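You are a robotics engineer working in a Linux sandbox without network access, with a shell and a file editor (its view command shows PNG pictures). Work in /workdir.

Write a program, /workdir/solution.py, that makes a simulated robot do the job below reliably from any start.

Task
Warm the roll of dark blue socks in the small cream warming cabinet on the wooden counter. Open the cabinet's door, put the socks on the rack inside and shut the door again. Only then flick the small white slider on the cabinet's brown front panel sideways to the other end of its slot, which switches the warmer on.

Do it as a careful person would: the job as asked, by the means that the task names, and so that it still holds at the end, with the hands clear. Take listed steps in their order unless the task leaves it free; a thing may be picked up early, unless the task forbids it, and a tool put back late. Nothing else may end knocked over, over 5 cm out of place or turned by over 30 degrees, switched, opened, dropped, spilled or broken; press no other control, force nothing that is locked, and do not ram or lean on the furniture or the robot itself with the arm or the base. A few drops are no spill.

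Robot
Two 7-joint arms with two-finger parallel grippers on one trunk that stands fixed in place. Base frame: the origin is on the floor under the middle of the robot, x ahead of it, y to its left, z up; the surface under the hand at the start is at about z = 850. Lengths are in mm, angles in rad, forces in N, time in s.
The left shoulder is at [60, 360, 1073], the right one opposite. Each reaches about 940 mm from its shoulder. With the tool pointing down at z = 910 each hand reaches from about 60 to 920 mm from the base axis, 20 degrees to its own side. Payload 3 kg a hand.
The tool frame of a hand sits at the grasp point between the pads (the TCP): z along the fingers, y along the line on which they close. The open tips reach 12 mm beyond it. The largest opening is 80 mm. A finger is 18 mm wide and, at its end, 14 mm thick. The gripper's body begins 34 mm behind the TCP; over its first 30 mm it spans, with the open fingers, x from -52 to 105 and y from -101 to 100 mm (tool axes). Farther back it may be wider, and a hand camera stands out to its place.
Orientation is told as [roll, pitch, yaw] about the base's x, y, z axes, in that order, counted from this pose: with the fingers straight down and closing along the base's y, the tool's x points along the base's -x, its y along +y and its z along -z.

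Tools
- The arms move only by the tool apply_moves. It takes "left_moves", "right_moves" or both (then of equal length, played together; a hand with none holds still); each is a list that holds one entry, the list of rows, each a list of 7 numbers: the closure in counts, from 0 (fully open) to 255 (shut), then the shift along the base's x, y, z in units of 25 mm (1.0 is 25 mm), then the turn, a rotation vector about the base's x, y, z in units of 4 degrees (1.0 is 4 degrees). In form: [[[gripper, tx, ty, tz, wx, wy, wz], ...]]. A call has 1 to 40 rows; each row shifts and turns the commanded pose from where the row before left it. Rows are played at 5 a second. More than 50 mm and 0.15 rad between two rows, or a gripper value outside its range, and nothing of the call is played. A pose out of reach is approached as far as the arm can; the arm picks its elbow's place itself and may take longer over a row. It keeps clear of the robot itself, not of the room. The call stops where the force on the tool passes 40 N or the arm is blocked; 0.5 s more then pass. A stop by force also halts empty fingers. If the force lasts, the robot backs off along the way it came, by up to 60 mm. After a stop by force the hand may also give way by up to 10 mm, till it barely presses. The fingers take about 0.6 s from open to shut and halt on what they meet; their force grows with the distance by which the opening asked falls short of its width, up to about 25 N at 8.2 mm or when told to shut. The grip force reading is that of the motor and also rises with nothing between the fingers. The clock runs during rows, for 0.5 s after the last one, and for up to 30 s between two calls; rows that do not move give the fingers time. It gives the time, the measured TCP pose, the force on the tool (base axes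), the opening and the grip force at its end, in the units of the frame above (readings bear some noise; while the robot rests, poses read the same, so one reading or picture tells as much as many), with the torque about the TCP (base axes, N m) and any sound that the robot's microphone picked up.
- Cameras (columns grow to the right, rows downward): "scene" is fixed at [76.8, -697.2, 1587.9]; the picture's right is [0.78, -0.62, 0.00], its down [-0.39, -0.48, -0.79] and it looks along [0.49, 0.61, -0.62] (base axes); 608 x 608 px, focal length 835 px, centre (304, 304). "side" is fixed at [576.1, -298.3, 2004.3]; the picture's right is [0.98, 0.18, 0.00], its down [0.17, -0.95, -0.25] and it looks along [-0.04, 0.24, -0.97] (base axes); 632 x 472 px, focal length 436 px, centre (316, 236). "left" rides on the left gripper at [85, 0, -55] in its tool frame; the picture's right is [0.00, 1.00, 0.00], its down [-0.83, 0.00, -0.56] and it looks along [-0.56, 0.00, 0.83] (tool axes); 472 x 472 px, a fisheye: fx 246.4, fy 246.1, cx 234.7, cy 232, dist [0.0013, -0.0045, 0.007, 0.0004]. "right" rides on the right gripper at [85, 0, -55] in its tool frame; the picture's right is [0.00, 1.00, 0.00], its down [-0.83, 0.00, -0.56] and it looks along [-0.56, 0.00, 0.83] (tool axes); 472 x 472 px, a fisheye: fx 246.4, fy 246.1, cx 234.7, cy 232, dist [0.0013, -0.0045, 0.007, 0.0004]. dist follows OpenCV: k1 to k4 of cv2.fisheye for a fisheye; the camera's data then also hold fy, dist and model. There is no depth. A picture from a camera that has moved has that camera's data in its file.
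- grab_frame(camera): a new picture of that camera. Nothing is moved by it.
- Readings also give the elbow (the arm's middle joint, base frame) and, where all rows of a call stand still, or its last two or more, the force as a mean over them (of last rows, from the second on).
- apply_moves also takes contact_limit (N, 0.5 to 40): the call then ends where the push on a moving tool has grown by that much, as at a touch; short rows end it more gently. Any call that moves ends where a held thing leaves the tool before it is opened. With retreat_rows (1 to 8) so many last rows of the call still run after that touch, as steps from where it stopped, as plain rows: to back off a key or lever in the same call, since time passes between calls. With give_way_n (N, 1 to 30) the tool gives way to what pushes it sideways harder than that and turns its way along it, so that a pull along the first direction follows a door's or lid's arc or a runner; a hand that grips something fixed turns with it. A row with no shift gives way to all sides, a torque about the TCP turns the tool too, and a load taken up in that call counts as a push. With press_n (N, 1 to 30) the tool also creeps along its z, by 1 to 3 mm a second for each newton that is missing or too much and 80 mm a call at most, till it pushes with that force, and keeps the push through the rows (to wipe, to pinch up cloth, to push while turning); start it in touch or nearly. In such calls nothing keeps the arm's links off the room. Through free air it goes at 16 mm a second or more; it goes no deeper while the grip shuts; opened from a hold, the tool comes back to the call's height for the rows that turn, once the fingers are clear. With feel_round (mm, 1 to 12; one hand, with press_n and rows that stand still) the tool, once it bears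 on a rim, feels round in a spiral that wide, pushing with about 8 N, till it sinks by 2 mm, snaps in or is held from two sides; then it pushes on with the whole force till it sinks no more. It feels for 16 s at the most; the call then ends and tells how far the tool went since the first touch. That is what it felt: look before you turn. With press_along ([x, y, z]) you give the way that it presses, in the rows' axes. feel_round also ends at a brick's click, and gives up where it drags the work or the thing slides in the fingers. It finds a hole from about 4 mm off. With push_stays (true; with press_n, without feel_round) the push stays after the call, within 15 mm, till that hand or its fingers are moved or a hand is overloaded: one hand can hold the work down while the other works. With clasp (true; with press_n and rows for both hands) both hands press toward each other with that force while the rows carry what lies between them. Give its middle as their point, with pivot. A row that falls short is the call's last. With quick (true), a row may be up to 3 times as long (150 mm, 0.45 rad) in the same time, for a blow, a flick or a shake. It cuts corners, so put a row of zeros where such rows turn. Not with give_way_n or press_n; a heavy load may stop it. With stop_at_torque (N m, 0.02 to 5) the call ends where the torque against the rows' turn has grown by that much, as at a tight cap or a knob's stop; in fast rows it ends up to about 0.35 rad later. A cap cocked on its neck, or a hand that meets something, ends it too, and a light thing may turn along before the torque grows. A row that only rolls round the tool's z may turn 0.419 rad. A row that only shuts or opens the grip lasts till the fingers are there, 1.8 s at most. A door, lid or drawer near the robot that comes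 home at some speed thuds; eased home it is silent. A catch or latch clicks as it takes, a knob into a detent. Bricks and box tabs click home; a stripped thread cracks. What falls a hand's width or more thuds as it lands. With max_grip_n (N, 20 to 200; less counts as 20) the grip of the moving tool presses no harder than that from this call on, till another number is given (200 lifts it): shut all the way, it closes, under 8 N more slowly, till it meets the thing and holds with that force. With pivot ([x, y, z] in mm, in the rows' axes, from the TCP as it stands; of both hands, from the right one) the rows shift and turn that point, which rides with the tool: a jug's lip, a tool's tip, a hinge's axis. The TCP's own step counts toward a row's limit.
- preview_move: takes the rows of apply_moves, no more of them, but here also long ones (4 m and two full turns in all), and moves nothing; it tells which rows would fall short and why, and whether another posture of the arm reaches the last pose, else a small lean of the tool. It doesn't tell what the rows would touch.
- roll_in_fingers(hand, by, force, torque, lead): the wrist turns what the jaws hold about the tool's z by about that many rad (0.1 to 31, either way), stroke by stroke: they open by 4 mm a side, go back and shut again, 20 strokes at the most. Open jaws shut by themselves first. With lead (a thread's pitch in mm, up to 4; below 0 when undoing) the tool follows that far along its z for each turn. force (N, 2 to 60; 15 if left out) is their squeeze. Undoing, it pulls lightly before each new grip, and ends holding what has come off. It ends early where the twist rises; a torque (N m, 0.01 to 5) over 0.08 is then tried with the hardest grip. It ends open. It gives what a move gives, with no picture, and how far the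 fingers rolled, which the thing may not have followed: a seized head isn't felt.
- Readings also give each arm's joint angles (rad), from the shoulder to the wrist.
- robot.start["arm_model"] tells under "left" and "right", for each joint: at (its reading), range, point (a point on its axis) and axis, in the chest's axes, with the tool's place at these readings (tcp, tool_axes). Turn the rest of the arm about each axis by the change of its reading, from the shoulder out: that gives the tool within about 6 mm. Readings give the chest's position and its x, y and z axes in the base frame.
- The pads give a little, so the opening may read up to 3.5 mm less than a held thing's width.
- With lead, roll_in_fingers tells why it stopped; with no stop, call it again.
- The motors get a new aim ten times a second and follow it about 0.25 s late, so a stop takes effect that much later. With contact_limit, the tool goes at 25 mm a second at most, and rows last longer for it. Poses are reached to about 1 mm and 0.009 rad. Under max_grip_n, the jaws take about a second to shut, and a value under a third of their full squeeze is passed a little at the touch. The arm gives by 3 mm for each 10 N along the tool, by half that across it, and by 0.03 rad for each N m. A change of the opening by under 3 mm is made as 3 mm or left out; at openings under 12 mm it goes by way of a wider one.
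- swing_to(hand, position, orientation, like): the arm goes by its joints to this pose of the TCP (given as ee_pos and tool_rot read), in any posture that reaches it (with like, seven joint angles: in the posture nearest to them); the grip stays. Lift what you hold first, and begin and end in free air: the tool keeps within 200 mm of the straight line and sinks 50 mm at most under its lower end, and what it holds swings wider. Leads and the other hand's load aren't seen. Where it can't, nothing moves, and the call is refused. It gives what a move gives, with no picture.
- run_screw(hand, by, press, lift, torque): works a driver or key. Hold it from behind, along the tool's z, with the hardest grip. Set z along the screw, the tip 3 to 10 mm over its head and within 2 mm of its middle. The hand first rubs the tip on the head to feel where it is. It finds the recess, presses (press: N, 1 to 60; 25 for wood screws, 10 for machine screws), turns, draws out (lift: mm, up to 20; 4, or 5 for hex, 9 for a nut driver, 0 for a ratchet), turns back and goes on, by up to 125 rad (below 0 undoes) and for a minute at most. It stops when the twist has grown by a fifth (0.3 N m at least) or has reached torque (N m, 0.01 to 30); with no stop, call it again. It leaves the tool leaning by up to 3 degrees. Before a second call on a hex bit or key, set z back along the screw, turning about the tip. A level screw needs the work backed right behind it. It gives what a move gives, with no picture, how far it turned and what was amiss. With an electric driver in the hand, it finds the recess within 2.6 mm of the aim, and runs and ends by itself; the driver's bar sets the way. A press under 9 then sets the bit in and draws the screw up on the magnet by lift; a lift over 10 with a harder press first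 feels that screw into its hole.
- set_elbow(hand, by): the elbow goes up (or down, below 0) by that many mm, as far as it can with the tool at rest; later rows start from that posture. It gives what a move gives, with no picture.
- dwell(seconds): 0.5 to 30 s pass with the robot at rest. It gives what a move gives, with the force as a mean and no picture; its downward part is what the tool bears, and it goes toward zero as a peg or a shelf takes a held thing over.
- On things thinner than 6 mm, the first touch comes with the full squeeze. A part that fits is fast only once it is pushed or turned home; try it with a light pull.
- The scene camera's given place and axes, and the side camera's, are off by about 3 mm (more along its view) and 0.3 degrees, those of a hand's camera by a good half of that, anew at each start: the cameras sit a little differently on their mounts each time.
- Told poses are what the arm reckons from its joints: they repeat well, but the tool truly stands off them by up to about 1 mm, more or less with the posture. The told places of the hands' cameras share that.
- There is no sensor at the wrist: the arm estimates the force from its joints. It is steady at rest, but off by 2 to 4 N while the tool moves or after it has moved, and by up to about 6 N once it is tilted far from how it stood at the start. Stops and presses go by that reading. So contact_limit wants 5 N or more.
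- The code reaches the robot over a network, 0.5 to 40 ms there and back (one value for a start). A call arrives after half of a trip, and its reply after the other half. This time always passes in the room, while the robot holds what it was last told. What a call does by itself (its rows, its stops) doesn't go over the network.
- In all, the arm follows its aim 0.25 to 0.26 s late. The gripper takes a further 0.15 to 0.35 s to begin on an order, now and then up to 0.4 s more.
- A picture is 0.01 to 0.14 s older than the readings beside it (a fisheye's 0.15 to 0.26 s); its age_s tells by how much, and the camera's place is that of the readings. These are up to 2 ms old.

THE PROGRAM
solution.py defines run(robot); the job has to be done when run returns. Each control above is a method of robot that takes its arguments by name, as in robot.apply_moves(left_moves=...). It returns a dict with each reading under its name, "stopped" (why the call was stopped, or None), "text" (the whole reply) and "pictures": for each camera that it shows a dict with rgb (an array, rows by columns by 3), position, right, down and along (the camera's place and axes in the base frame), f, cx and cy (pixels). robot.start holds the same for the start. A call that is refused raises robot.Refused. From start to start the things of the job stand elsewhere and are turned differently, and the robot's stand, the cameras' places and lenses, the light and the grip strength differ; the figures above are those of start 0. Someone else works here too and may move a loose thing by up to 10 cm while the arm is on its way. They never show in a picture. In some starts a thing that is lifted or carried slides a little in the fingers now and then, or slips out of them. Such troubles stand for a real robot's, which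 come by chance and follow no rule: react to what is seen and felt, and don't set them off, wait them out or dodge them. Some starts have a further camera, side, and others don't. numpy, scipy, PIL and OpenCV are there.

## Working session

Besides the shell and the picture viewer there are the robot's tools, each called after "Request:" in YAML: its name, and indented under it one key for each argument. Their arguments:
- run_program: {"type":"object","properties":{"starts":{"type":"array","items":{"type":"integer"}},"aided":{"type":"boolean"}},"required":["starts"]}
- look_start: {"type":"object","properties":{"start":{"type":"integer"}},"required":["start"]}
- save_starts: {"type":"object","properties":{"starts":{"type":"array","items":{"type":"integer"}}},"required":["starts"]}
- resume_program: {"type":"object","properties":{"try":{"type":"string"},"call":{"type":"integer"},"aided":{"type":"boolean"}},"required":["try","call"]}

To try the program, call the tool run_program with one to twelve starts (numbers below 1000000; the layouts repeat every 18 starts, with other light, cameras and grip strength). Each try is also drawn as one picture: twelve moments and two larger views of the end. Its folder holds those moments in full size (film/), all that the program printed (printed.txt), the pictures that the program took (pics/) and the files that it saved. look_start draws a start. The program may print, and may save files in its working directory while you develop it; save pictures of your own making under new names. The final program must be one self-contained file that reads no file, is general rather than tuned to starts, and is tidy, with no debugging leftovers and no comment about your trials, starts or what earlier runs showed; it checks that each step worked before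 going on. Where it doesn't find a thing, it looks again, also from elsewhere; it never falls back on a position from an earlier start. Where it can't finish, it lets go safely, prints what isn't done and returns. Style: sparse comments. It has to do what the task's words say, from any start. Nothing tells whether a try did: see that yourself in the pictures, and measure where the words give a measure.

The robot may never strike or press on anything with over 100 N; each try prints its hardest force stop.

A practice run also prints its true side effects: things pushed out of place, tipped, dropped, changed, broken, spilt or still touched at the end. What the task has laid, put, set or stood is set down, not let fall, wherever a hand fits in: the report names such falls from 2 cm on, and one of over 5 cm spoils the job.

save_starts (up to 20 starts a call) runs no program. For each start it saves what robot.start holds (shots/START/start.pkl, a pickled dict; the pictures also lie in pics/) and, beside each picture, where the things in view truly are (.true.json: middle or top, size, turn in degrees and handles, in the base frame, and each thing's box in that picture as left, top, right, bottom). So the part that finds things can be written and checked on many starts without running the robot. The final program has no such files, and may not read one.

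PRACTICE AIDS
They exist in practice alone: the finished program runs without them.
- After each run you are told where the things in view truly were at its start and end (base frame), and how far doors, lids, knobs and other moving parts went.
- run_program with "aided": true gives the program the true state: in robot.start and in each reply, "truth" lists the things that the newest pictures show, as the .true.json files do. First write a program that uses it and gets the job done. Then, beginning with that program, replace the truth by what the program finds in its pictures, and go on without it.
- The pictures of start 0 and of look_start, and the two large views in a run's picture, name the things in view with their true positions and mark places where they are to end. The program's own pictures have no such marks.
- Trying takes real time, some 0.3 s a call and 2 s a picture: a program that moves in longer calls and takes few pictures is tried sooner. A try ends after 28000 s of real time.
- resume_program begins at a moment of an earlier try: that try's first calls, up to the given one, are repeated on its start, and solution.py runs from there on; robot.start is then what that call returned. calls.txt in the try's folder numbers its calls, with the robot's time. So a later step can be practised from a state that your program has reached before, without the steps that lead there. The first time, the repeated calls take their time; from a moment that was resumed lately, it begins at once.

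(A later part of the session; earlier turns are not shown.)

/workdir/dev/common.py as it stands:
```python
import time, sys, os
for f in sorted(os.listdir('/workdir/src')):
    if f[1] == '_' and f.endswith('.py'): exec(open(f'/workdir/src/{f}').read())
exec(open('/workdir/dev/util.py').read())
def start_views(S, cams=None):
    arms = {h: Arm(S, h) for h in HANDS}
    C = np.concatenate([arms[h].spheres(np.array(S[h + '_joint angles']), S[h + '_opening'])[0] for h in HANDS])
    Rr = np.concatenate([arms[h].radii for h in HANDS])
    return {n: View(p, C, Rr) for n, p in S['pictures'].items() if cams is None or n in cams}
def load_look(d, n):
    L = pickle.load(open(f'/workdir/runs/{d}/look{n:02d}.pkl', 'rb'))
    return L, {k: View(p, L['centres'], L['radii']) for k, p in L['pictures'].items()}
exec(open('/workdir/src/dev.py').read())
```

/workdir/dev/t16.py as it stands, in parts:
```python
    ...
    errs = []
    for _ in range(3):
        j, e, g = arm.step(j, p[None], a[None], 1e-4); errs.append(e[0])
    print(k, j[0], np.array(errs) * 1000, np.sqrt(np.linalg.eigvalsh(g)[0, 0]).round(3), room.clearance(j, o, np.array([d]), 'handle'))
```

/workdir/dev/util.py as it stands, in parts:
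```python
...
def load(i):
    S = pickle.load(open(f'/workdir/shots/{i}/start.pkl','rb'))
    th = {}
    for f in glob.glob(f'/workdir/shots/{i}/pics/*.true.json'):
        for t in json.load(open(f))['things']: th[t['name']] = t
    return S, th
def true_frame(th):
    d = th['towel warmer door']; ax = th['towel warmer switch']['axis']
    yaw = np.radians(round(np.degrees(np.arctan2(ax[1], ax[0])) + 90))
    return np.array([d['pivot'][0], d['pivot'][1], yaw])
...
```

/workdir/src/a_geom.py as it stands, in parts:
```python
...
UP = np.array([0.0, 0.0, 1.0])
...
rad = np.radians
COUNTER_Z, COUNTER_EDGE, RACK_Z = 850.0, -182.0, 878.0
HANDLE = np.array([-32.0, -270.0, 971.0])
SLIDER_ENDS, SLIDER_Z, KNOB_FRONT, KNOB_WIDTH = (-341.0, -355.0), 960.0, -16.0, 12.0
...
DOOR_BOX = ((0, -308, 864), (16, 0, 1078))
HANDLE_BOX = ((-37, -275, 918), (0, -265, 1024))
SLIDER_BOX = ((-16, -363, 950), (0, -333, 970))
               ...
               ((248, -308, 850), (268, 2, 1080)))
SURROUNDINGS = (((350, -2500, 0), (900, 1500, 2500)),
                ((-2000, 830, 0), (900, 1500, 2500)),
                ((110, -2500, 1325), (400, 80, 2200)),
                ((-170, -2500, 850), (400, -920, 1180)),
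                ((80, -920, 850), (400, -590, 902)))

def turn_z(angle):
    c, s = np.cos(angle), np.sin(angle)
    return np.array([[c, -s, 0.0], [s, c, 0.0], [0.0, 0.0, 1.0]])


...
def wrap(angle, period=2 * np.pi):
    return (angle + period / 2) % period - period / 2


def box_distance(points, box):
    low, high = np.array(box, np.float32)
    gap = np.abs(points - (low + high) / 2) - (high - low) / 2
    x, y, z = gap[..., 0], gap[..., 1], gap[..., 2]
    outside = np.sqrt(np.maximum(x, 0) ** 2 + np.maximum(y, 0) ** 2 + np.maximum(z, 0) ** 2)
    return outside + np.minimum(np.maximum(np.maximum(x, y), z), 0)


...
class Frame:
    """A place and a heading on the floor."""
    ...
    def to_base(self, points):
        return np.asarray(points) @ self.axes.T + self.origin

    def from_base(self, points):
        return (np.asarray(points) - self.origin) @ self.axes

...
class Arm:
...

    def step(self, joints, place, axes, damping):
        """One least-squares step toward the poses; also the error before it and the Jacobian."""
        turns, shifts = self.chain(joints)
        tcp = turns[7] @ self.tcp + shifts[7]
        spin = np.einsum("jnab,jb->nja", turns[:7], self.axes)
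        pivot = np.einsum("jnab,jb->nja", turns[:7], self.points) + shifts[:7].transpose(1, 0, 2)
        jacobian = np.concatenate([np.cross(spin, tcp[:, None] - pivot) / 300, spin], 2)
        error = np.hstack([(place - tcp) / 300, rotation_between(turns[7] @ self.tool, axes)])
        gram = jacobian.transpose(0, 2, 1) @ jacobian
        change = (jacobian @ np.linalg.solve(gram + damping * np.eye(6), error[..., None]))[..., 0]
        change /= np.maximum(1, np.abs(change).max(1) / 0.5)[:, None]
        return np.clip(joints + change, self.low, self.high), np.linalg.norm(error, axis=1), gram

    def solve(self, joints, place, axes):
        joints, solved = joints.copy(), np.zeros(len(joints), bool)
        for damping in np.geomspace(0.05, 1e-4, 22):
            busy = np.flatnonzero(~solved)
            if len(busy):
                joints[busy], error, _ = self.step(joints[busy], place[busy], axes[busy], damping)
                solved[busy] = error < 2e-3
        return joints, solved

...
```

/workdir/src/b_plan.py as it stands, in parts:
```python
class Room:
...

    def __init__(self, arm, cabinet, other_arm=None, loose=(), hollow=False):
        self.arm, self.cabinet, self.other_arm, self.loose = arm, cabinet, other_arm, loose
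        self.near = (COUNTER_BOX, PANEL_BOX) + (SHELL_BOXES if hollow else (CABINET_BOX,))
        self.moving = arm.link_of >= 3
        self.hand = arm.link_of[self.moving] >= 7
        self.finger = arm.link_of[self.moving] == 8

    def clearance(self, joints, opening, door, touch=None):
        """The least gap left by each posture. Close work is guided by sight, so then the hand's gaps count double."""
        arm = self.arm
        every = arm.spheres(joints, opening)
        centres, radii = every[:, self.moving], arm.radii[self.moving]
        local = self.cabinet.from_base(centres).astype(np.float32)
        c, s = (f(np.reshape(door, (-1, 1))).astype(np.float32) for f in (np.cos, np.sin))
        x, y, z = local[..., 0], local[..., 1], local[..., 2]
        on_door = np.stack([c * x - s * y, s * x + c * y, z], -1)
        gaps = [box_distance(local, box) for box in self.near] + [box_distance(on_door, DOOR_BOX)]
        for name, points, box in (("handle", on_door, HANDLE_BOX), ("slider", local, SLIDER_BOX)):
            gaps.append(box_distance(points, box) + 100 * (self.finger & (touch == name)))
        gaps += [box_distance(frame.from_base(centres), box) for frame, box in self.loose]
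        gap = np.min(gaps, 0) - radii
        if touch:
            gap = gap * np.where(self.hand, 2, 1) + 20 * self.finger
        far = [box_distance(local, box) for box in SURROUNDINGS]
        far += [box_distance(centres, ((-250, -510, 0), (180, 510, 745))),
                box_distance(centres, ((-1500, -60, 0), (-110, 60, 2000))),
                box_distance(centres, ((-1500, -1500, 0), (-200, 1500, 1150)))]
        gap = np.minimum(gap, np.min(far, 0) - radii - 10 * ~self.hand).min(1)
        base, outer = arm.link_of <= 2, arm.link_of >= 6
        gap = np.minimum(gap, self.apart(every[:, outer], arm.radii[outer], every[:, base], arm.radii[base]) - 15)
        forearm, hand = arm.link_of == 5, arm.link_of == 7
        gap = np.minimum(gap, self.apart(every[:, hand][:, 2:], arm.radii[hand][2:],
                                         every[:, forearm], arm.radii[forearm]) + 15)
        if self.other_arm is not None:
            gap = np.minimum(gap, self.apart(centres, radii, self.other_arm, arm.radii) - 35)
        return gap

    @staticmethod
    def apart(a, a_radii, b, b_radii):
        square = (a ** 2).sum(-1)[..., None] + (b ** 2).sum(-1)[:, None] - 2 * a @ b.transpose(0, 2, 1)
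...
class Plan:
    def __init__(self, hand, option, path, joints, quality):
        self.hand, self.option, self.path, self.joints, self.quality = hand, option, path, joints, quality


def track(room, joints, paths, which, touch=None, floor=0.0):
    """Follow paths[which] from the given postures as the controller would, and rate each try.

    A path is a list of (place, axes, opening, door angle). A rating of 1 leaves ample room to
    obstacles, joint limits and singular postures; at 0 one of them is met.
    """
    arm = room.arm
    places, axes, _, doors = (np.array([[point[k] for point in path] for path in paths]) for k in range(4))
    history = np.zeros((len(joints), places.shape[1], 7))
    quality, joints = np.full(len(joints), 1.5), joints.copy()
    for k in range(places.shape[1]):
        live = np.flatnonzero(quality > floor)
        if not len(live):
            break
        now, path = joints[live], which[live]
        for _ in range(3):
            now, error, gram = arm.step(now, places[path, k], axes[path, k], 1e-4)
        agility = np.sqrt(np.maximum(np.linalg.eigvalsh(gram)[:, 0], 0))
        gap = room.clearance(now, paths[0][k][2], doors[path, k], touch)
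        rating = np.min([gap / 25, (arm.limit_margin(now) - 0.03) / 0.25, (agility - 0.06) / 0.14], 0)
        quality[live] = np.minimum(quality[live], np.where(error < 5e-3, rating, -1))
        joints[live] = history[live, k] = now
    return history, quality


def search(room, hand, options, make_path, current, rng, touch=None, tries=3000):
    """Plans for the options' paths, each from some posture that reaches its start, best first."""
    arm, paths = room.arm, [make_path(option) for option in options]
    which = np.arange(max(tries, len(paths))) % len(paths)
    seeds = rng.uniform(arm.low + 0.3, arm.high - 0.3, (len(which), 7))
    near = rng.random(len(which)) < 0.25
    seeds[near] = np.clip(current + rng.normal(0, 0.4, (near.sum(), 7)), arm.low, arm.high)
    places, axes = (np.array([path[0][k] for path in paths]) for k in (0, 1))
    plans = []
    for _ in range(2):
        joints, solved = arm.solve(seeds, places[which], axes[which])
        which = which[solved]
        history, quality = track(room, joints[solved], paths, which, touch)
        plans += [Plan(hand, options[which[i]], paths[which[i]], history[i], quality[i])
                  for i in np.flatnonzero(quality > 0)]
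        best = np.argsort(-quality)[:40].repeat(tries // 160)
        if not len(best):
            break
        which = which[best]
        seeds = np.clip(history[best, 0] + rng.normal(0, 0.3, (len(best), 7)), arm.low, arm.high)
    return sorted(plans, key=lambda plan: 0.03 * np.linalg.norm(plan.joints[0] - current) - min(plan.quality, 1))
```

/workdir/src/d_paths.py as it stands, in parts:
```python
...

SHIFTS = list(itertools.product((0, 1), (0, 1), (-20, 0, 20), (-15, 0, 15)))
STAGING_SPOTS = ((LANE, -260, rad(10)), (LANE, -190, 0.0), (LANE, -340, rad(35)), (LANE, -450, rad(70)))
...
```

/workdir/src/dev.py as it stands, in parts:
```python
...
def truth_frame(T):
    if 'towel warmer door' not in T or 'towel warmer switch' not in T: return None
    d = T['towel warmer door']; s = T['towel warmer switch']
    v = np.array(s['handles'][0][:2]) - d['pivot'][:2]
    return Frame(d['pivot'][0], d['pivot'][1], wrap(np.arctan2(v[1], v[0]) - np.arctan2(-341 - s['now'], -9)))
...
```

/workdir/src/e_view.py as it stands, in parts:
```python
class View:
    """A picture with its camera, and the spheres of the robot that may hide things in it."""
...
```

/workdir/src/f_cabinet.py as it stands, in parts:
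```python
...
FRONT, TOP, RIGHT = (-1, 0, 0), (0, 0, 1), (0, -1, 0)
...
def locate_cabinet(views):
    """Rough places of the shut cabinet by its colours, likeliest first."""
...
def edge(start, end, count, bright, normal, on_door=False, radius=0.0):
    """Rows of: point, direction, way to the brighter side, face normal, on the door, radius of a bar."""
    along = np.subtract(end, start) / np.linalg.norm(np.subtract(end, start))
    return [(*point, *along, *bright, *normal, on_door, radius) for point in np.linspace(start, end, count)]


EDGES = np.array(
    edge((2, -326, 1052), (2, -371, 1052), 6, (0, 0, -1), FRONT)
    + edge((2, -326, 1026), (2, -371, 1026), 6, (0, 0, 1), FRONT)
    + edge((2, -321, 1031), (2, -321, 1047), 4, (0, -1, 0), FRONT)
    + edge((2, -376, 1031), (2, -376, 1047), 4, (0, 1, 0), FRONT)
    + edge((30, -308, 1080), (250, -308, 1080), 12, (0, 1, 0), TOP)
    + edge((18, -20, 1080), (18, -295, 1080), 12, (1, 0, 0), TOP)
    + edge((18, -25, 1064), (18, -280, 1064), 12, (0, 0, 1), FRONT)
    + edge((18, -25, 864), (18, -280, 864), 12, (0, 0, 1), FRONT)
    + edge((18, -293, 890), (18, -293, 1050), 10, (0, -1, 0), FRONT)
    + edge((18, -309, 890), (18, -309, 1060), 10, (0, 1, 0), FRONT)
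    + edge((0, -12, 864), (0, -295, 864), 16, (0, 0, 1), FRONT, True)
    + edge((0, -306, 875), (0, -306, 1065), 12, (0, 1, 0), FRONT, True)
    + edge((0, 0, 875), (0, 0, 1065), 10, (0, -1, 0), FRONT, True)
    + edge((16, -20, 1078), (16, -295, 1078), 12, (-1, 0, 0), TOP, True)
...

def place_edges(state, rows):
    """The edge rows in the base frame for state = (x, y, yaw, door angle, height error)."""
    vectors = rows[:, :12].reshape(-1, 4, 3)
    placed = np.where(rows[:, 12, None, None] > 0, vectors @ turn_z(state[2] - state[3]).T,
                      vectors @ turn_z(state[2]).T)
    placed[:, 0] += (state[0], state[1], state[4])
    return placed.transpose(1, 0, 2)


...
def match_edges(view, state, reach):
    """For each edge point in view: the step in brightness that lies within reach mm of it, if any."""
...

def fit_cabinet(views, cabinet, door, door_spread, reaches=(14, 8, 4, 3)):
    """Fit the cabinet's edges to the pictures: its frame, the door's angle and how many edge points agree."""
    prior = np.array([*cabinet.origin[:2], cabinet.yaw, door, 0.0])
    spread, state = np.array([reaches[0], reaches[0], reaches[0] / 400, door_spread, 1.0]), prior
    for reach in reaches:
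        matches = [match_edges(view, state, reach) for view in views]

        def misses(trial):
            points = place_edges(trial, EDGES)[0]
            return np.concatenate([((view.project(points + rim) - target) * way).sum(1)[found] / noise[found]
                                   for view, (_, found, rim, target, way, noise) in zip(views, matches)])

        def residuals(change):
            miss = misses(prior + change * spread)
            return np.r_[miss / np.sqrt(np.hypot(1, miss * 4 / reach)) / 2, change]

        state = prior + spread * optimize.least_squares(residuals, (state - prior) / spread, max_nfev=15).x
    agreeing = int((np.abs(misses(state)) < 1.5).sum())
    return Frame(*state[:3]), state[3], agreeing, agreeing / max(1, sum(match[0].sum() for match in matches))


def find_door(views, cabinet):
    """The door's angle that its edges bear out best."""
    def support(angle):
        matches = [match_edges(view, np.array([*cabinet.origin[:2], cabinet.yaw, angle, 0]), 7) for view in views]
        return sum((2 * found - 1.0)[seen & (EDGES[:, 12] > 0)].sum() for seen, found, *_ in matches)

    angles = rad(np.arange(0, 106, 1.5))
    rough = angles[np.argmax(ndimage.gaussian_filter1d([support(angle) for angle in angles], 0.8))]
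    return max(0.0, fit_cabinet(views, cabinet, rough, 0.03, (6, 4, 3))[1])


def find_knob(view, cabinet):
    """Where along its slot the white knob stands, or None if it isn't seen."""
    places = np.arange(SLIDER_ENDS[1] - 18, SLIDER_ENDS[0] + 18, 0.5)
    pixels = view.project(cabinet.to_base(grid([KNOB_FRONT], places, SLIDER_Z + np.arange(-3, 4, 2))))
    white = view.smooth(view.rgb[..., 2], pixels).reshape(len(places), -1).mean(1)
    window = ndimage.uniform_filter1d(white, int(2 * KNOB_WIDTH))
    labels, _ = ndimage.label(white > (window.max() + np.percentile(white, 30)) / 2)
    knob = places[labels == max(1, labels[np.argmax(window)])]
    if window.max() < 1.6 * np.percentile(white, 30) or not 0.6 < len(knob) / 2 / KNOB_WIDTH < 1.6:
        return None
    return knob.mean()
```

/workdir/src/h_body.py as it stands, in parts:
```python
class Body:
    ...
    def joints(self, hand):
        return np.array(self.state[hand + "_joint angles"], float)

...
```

```bash
cd /workdir && python3 - <<'EOF'
import re
def sub(path, old, new, count=1):
    s = open(path).read()
    assert s.count(old) >= 1, (path, old)
    open(path, 'w').write(s.replace(old, new, count))
A, B, C, D, F, G, H, I = ('src/' + n + '.py' for n in ('a_geom', 'b_plan', 'c_route', 'd_paths', 'f_cabinet', 'g_socks', 'h_body', 'i_job'))
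sub(A, "HANDLE = np.array([-32.0, -270.0, 971.0])", "HANDLE = np.array([-32.4, -271.0, 971.0])")
sub(A, "HANDLE_BOX = ((-37, -275, 918), (0, -265, 1024))", "HANDLE_BOX = ((-38, -276, 918), (0, -265, 1024))")
s = open(A).read()
s = s[:s.index("SURROUNDINGS = ")] + '''SURROUNDINGS = (((350, -2500, 0), (900, 1500, 2500)),  # back wall
                ((-2500, 830, 0), (900, 1500, 2500)),  # side wall
                ((110, -2500, 1325), (400, 160, 2200)),  # shelves
                ((50, 160, 1345), (400, 830, 2200)),  # peg hanger
                ((-2500, 710, 1200), (-700, 830, 1750)),  # first aid cupboard
                ((-2500, 150, 0), (-820, 830, 1080)),  # work table
                ((-170, -2500, 850), (400, -920, 1180)),  # cup and bottles
                ((80, -920, 850), (400, -590, 902)))  # charger
STAND_BOXES = (((-250, -510, 0), (180, 510, 745)), ((-400, -60, 0), (-110, 60, 1650)),
               ((-200, -140, 1470), (10, 140, 1650)), ((-1500, -1500, 0), (-200, 1500, 1150)))
''' + s[s.index("\n\ndef turn_z"):]
open(A, 'w').write(s)
sub(A, "def step(self, joints, place, axes, damping):", "def step(self, joints, place, axes, damping, stride):")
sub(A, "np.abs(change).max(1) / 0.5)", "np.abs(change).max(1) / stride)")
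sub(A, "place[busy], axes[busy], damping)", "place[busy], axes[busy], damping, 0.5)")

sub(B, """    def __init__(self, arm, cabinet, other_arm=None, loose=(), hollow=False):
        self.arm, self.cabinet, self.other_arm, self.loose = arm, cabinet, other_arm, loose
""", """    def __init__(self, arm, cabinet, other_arm, loose, hollow, bumps):
        self.arm, self.cabinet, self.other_arm, self.loose, self.bumps = arm, cabinet, other_arm, loose, bumps
""")
sub(B, "+ 20 * self.finger\n", '+ 20 * (self.finger & (touch != "socks"))\n')
sub(B, """        far = [box_distance(local, box) for box in SURROUNDINGS]
        far += [box_distance(centres, ((-250, -510, 0), (180, 510, 745))),
                box_distance(centres, ((-1500, -60, 0), (-110, 60, 2000))),
                box_distance(centres, ((-1500, -1500, 0), (-200, 1500, 1150)))]
""", """        far = [box_distance(local, box) for box in SURROUNDINGS] + [box_distance(centres, box) for box in STAND_BOXES]
""")
sub(B, """arm.radii) - 35)
        return gap
""", """arm.radii) - 35)
        for posture in self.bumps:
            gap = np.minimum(gap, 100 * np.linalg.norm(joints - posture, axis=-1) - 25)
        return gap
""")
sub(B, """        for _ in range(3):
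            now, error, gram = arm.step(now, places[path, k], axes[path, k], 1e-4)
""", """        for stride in (0.08, 0.12, 0.2, 0.2, 0.2):
            now, error, gram = arm.step(now, places[path, k], axes[path, k], 1e-4, stride)
""")
sub(B, 'reaches its start, best first."""', 'reaches its start."""')
sub(B, "history[i], quality[i])\n", "history[i], min(quality[i], 1))\n")
sub(B, "    return sorted(plans, key=lambda plan: 0.03 * np.linalg.norm(plan.joints[0] - current) - min(plan.quality, 1))", "    return plans")
sub(B, "touch=None, floor=0.0):", "touch):")
sub(B, "quality > floor", "quality > 0")
sub(B, "rng, touch=None, tries=3000):", "rng, touch, tries):")

sub(D, "(-20, 0, 20), (-15, 0, 15)))", "(-20, 0, 20), (-12, 0, 12)))")

s = open(F).read()
s = s[:s.index("EDGES = np.array(")] + '''EDGES = np.array(
    edge((-0.7, -326, 1052), (-0.7, -371, 1052), 6, (0, 0, -1), FRONT)
    + edge((-0.7, -326, 1026), (-0.7, -371, 1026), 6, (0, 0, 1), FRONT)
    + edge((-0.7, -321.4, 1031), (-0.7, -321.4, 1047), 4, (0, -1, 0), FRONT)
    + edge((-0.7, -376.7, 1031), (-0.7, -376.7, 1047), 4, (0, 1, 0), FRONT)
    + edge((30, -308.8, 1078.5), (250, -308.8, 1078.5), 12, (0, 1, 0), TOP)
    + edge((18, -20, 1078.3), (18, -295, 1078.3), 12, (1, 0, 0), TOP)
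    + edge((0.3, -12, 863.8), (0.3, -295, 863.8), 16, (0, 0, 1), FRONT, True)
    + edge((1, -306, 875), (1, -306, 1065), 12, (0, 1, 0), FRONT, True)
    + edge((0, -1.8, 875), (0, -1.8, 1065), 10, (0, -1, 0), FRONT, True)
    + edge((14.7, -20, 1076.5), (14.7, -295, 1076.5), 12, (-1, 0, 0), TOP, True)
    + edge(HANDLE - 32 * UP, HANDLE + 32 * UP, 6, (0, 1, 0), FRONT, True, 5)
    + edge(HANDLE - 32 * UP, HANDLE + 32 * UP, 6, (0, -1, 0), FRONT, True, 5))
''' + s[s.index("\n\ndef place_edges"):]
open(F, 'w').write(s)
EOF
cat dev/t9.py dev/t12.py; cat > dev/t19.py <<'EOF'
exec(open('/workdir/dev/common.py').read())
# close refits and door support on saved looks
for d in sorted(os.listdir('/workdir/runs')):
    if d < sys.argv[1] or d[:3] == '009': continue
    for f in sorted(glob.glob(f'/workdir/runs/{d}/look*.pkl')):
        L = pickle.load(open(f, 'rb')); T = truth_frame(L['truth'])
        door = L['truth']['towel warmer door']['now']
        if len(L['pictures']) > 1 or door > 0.5: continue
        p = list(L['pictures'].values())[0]
        if np.linalg.norm(T.from_base(p['position']) - HANDLE) > 300: continue
        cab, _, n, sh = fit_cabinet([View(p, L['centres'], L['radii'])], Frame(*(T.origin[:2] + (3, -3)), T.yaw + 0.004), 0, 1e-4)
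        print(d, f[-6:-4], n, round(sh, 2), (T.from_base(cab.to_base(HANDLE)) - HANDLE)[:2].round(1), round(np.degrees(cab.yaw - T.yaw), 2))
EOF
OMP_NUM_THREADS=1 python3 dev/t19.py 007
```

```text
exec(open('/workdir/dev/common.py').read())
cams=sys.argv[3].split(',') if len(sys.argv)>3 else None
def err(f,cab): return np.r_[cab.from_base(f.to_base(HANDLE))[:2]-HANDLE[:2],np.degrees(wrap(f.yaw-cab.yaw))].round(1)
for i in range(int(sys.argv[1]),int(sys.argv[2])):
    S,th=load(i); cab=Frame(*true_frame(th)); t=time.time(); V=list(start_views(S,cams).values())
    fs=locate_cabinet(V); t1=time.time()
    r=[fit_cabinet(V,f,0,1e-4,(25,14,8,4,3)) for f in fs]
    b=max(r,key=lambda x:x[2])
    print(i,err(fs[0],cab),err(b[0],cab),[(x[2],round(float(x[3]),2)) for x in r],'%.1f %.1f'%(t1-t,time.time()-t1),flush=True)
exec(open('/workdir/dev/common.py').read())
d=sys.argv[1]
for n in map(int,sys.argv[2:]):
    L,V=load_look(d,n); T=L['truth']; cab=truth_frame(T); t0=time.time()
    s,sh=find_socks(list(V.values()),cab); t=T['rolled socks']
    print(n,list(V),s and (Frame(*t['centre'][:2],rad(t['yaw'])).from_base(s.middle)-(0,-4.5,t['centre'][2])).round(1),round(sh,2),'door',T['towel warmer door']['now'],np.degrees(find_door(list(V.values()),cab)).round(1),round(time.time()-t0,1))
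007_start0 01 73 0.95 [ 1.6 -1.1] 0.24
007_start0 17 66 0.9 [ 1.6 -1.1] 0.2
007_start0 18 55 0.93 [0.9 1.8] -0.16
007_start0 19 33 0.87 [0.6 0.9] -0.03
007_start0 20 57 0.98 [0.9 1.5] -0.11
008_start1 01 48 0.96 [-1.6 -1.3] -0.8
008_start1 30 38 0.93 [ 0.8 -1.1] -0.8
008_start1 32 56 0.95 [ 1.5 -0.5] -0.1
008_start1 33 45 0.78 [ 2.1 -0.6] 0.05
008_start2 01 60 1.0 [-2.  2.] 0.36
008_start2 11 65 0.96 [-2.3  0.4] 0.4
008_start2 13 57 0.95 [-2.7  1.3] 0.32
008_start2 14 59 0.98 [-2.8  1.4] 0.28
008_start3 01 76 0.97 [ 1.2 -0.7] -0.01
008_start3 16 68 0.93 [ 1.  -0.9] -0.03
008_start3 18 59 0.95 [ 1. -1.] -0.09
008_start3 19 58 0.97 [ 1.1 -1.3] -0.06
008_start4 02 69 0.96 [0.  0.1] -0.16
008_start4 17 65 0.94 [ 0.3 -0.5] -0.08
008_start4 19 44 1.0 [ 2.  -0.2] -0.44
008_start4 20 42 0.98 [ 2.1 -0.1] -0.43
008_start5 01 64 0.91 [1.7 1.3] -0.45
008_start5 03 57 0.92 [1.7 1.7] -0.45
008_start5 05 57 0.92 [1.5 1.9] -0.49
008_start5 07 58 0.94 [1.7 1.7] -0.45
008_start6 01 38 0.86 [1.2 1.1] -0.76
```

```bash
cd /workdir && cat > /tmp/sub.py <<'EOF'
def sub(path, old, new, count=1):
    s = open(path).read()
    assert s.count(old) >= 1, (path, old)
    open(path, 'w').write(s.replace(old, new, count))
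def cut(path, start, end, new):
    s = open(path).read()
    a = s.index(start); b = s.index(end, a) if end else len(s)
    open(path, 'w').write(s[:a] + new + s[b:])
A, B, C, D, E, F, G, H, I = ('/workdir/src/' + n + '.py' for n in ('a_geom', 'b_plan', 'c_route', 'd_paths', 'e_view', 'f_cabinet', 'g_socks', 'h_body', 'i_job'))
EOF
cp /tmp/sub.py dev/sub.py; python3 - <<'EOF'
exec(open('/workdir/dev/sub.py').read())
sub(F, '''def fit_cabinet(views, cabinet, door, door_spread, reaches=(14, 8, 4, 3)):
    """Fit the cabinet's edges to the pictures: its frame, the door's angle and how many edge points agree."""
''', '''def fit_cabinet(views, cabinet, door, reaches, yaw_spread=0.004, door_spread=1e-4):
    """Fit the cabinet's edges to the pictures: its frame, the door's angle, how many edge points agree and their share."""
''')
sub(F, "reaches[0] / 400, door_spread", "yaw_spread, door_spread")
cut(F, "def find_door", "def find_knob", '''def find_door(views, cabinet):
    """The door's angle that its edges bear out best, or None if they bear out none well."""
    def support(angle):
        matches = [match_edges(view, np.array([*cabinet.origin[:2], cabinet.yaw, angle, 0]), 7) for view in views]
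        return sum((2 * found - 1.0)[seen & (EDGES[:, 12] > 0)].sum() for seen, found, *_ in matches)

    angles = rad(np.arange(0, 106, 1.5))
    supports = ndimage.gaussian_filter1d([support(angle) for angle in angles], 0.8)
    print('SUPPORT', supports.max().round(), supports[abs(angles - angles[supports.argmax()]) > 0.15].max().round())  # DEV
    if supports.max() < 10:
        return None
    return max(0.0, fit_cabinet(views, cabinet, angles[np.argmax(supports)], (6, 4, 3), door_spread=0.03)[1])


''')
EOF
sed -i 's/T.yaw + 0.004), 0, 1e-4)/T.yaw + 0.002), 0, (14, 8, 4, 3))/' dev/t19.py; sed -i 's/fit_cabinet(V,f,0,1e-4,(25,14,8,4,3))/fit_cabinet(V,f,0,(25,14,8,4,3),0.06)/' dev/t9.py
cat > dev/t20.py <<'EOF'
exec(open('/workdir/dev/common.py').read())
for d in sorted(os.listdir('/workdir/runs')):
    if d < sys.argv[1] or d[:3] == '009': continue
    last = None
    for f in sorted(glob.glob(f'/workdir/runs/{d}/look*.pkl')):
        L = pickle.load(open(f, 'rb')); T = truth_frame(L['truth'])
        door = L['truth']['towel warmer door']['now']
        if len(L['pictures']) == 1 or door == last: continue
        last = door
        V = [View(p, L['centres'], L['radii']) for k, p in L['pictures'].items() if k != 'side']
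        print(d, f[-6:-4], door, end=' ')
        a = find_door(V, Frame(*(T.origin[:2] + (1, -1)), T.yaw + 0.003)); print('   ->', a if a is None else round(np.degrees(a), 1))
EOF
(OMP_NUM_THREADS=1 python3 dev/t20.py 007 | paste - - ) & OMP_NUM_THREADS=1 python3 dev/t9.py 0 54 scene,left,right > /tmp/t9.txt; wait; cut -c1-110 /tmp/t9.txt | awk 'NR%3==1'; python3 - <<'EOF'
import re, numpy as np
E=[];N=[]
for l in open('/tmp/t9.txt'):
    m=re.findall(r'\[([^\[\]]*)\]',l); E.append([float(x) for x in m[1].split()]); N.append(max(eval('['+m[2]+']')))
E=np.array(E); print(E.mean(0),E.std(0),np.abs(E).max(0), np.min(N,0))
EOF
```

```text
007_start0 03 89.9 SUPPORT 27.0 1.0	   -> 89.6
008_start1 03 63.3 SUPPORT 41.0 2.0	   -> 63.9
008_start1 05 88.5 SUPPORT 24.0 -26.0	   -> 87.4
008_start1 31 0.0 SUPPORT 63.0 -26.0	   -> 0.0
008_start2 03 77.3 SUPPORT 61.0 1.0	   -> 77.3
008_start2 12 0.0 SUPPORT 123.0 6.0	   -> 0.0
008_start3 03 90.5 SUPPORT 31.0 -11.0	   -> 89.9
008_start3 17 0.0 SUPPORT 113.0 -6.0	   -> 0.0
008_start4 01 0.0 SUPPORT 106.0 8.0	   -> 0.2
008_start4 04 90.5 SUPPORT 37.0 -4.0	   -> 91.2
008_start4 18 0.0 SUPPORT 83.0 -1.0	   -> 0.0
008_start5 02 0.0 SUPPORT 113.0 -7.0	   -> 0.0
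008_start6 03 64.3 SUPPORT 52.0 16.0	   -> 64.9
008_start6 05 90.1 SUPPORT 11.0 -14.0	   -> 90.2
0 [-1.  6.  0.] [0.4 2.9 0. ] [(199, 0.79), (198, 0.79), (200, 0.79)] 2.0 0.5
3 [ 5.3 13.1 -2. ] [0.9 2.5 0. ] [(256, 0.95), (256, 0.95), (256, 0.95)] 1.3 0.2
6 [ 5. -6.  0.] [ 2.8  0.2 -0.3] [(200, 0.93), (205, 0.96), (204, 0.95)] 1.2 0.5
9 [-1.  0.  0.] [ 0.2  3.2 -0.1] [(249, 0.92), (247, 0.91), (251, 0.93)] 1.7 0.4
12 [28.6  8.3 -4. ] [-0.5 -0.5  0.1] [(198, 0.72), (198, 0.72), (198, 0.73)] 1.6 0.6
15 [-1. -7.  0.] [-1.5  0.3 -0. ] [(223, 0.82), (223, 0.82), (13, 0.09)] 1.8 0.5
18 [6. 5. 0.] [-3.2 -2.7  0. ] [(201, 0.75), (201, 0.75), (199, 0.74)] 1.2 0.2
21 [-1. -2.  0.] [ 0.2 -1.4  0.2] [(172, 0.92), (172, 0.92), (28, 0.16)] 1.2 0.3
24 [-1. -7.  0.] [-1.8 -2.6 -0.2] [(204, 0.9), (204, 0.9), (208, 0.91)] 1.6 0.4
27 [6. 0. 0.] [ 1.2  1.2 -0.1] [(253, 0.93), (251, 0.92), (255, 0.93)] 1.8 0.4
30 [ 4.3 -4.9 -2. ] [-2.4 -1.1 -0.1] [(166, 0.79), (166, 0.79), (101, 0.48)] 1.1 0.4
33 [ 5.3  7.1 -2. ] [1.1 0.5 0. ] [(191, 0.97), (111, 0.99), (191, 0.97)] 1.4 0.4
36 [-1. -7.  0.] [-1.5 -2.3 -0. ] [(267, 0.94), (267, 0.94), (267, 0.94)] 1.6 0.4
39 [-1. 11.  0.] [-0.2  1.4  0.1] [(227, 0.97), (227, 0.97), (226, 0.97)] 1.7 0.4
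42 [0. 0. 0.] [0.1 3.1 0.1] [(191, 0.83), (194, 0.85), (189, 0.83)] 1.6 0.3
45 [-1.7  6.1 -2. ] [-0.2 -1.9  0.1] [(213, 0.78), (213, 0.78), (214, 0.78)] 1.4 0.2
48 [0. 6. 0.] [2.6 1.2 0.2] [(157, 0.81), (157, 0.81), (157, 0.81)] 1.1 0.2
51 [-1.7  6.1 -2. ] [-3.  -0.7 -0.3] [(177, 0.87), (178, 0.88), (178, 0.87)] 1.5 0.4
[-0.34259259 -0.21296296 -0.15925926] [1.66973072 1.59432399 0.75804781] [4.5 4.8 5.4] [139.    0.6]
```

```bash
cd /workdir && python3 - <<'EOF'
import re
for l in open('/tmp/t9.txt'):
    m=re.findall(r'\[([^\[\]]*)\]',l); e=[float(x) for x in m[1].split()]
    if abs(e[2])>0.4 or max(eval('['+m[2]+']'))[1]<0.72: print(l.strip())
EOF
```

```text
1 [11.   8.7 -1. ] [ 4.5  4.8 -5.4] [(136, 0.58), (135, 0.57), (139, 0.6)] 1.8 0.3
14 [12. -7.  0.] [ 1.3  1.4 -0.9] [(155, 0.68), (160, 0.7), (57, 0.26)] 1.3 0.6
19 [ 6.7 -4.4  1. ] [ 0.5 -1.9 -0.6] [(244, 0.85), (244, 0.85), (191, 0.67)] 1.1 0.3
29 [-1.  0.  0.] [-0.9 -0.7 -0.5] [(189, 0.94), (189, 0.94), (190, 0.95)] 1.1 0.2
46 [-2.4  8.3 -4. ] [ 0.7 -0.6 -0.3] [(160, 0.69), (160, 0.69), (60, 0.25)] 1.4 0.4
```

```bash
cd /workdir && cat > dev/t21.py <<'EOF'
exec(open('/workdir/dev/common.py').read())
def err(f,cab): return np.r_[cab.from_base(f.to_base(HANDLE))[:2]-HANDLE[:2],np.degrees(wrap(f.yaw-cab.yaw))].round(1)
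for i in (1, 14, 46, 12, 37):
    S,th=load(i); cab=Frame(*true_frame(th)); V=list(start_views(S,('scene','left','right')).values())
    fs=locate_cabinet(V)
    print(i, 'true', fit_cabinet(V, cab, 0, (4, 3))[2:])
    for f in fs:
        print('  ', err(f, cab), [(str(err(r[0], cab)), r[2]) for reaches, ys in (((25,14,8,4,3), 0.06), ((25,14,8,4,3), 0.02), ((14,8,4,3), 0.03), ((18,18,10,10,5,3), 0.03)) for r in [fit_cabinet(V, f, 0, reaches, ys)]])
EOF
OMP_NUM_THREADS=1 python3 dev/t21.py
```

```text
1 true (133, np.float64(0.5683760683760684))
   [11.   8.7 -1. ] [('[-1.6 -0.8 -0.2]', 136), ('[-2.1 -1.5 -0.4]', 136), ('[-1.9 -1.3 -0.5]', 136), ('[-2.6 -2.1 -0.4]', 132)]
   [10.2  9.4 -1. ] [('[-1.6 -0.9 -0.2]', 135), ('[-2.1 -1.5 -0.4]', 136), ('[-1.9 -1.3 -0.5]', 136), ('[-2.6 -2.1 -0.4]', 132)]
   [ 24.9  -0.8 -11. ] [('[ 4.5  4.8 -5.4]', 139), ('[ 8.6  8.6 -9.8]', 105), ('[ 15.7  13.4 -11.7]', 94), ('[ 8.6  9.2 -8.7]', 107)]
14 true (120, np.float64(0.5263157894736842))
   [12. -7.  0.] [('[ 1.2  1.3 -0.8]', 155), ('[ 1.1  1.2 -0.7]', 151), ('[ 1.4  1.4 -0.9]', 164), ('[ 1.   1.  -0.6]', 141)]
   [ 4.6  7.3 -4. ] [('[ 1.3  1.4 -0.9]', 160), ('[ 1.4  1.6 -1.3]', 163), ('[ 3.8  5.5 -2.6]', 146), ('[ 1.3  1.4 -1. ]', 152)]
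   [ 51.  -21.1  16. ] [('[ 46.5 -33.2  13.1]', 57), ('[ 47.1 -24.5  15.1]', 46), ('[ 49.4 -30.5  14.7]', 50), ('[ 47.  -25.2  14. ]', 45)]
46 true (160, np.float64(0.6926406926406926))
   [-2.4  8.3 -4. ] [('[ 0.7 -0.6 -0.3]', 160), ('[ 0.5 -0.3 -0.7]', 165), ('[ 0.6 -0.5 -0.5]', 163), ('[ 0.6 -0.5 -0.4]', 161)]
   [-2.4 15.3 -4. ] [('[ 0.7 -0.6 -0.3]', 160), ('[ 0.5 -0.3 -0.7]', 165), ('[ 0.6 -0.3 -0.5]', 163), ('[ 0.6 -0.5 -0.4]', 161)]
   [-32.2  82.4 -32. ] [('[-27.2  65.2 -31.2]', 60), ('[-27.1  65.7 -31.5]', 65), ('[-27.4  79.7 -30.6]', 54), ('[-23.7  64.5 -31.4]', 57)]
12 true (190, np.float64(0.6934306569343066))
   [28.6  8.3 -4. ] [('[-0.5 -0.5  0.1]', 198), ('[-0.4  0.  -0.6]', 211), ('[13.2 10.8 -4.5]', 84), ('[-0.3 -0.2 -0.2]', 201)]
   [28.6  8.3 -4. ] [('[-0.5 -0.5  0.1]', 198), ('[-0.4  0.  -0.6]', 211), ('[13.2 10.8 -4.5]', 84), ('[-0.3 -0.2 -0.2]', 201)]
   [ 0.5 -3.2  4. ] [('[-0.5 -0.7  0.4]', 198), ('[-0.3 -1.2  0.9]', 198), ('[-0.5 -1.   0.7]', 197), ('[-0.3 -0.9  0.5]', 203)]
37 true (213, np.float64(0.9181034482758621))
   [ 2.5 -0.2  1. ] [('[ 3.8  0.5 -0.2]', 225), ('[ 3.9  0.5 -0.1]', 225), ('[ 3.8  0.5 -0.1]', 225), ('[ 3.8  0.5 -0.1]', 225)]
   [ 2.5 -0.2  1. ] [('[ 3.8  0.5 -0.2]', 225), ('[ 3.9  0.5 -0.1]', 225), ('[ 3.8  0.5 -0.1]', 225), ('[ 3.8  0.5 -0.1]', 225)]
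   [-10.5 -30.5 -11. ] [('[-15.6 -25.9  -7.4]', 89), ('[-16.6 -27.4 -10.6]', 81), ('[-16.5 -27.4 -10.7]', 81), ('[-16.5 -27.2  -9.6]', 90)]
```

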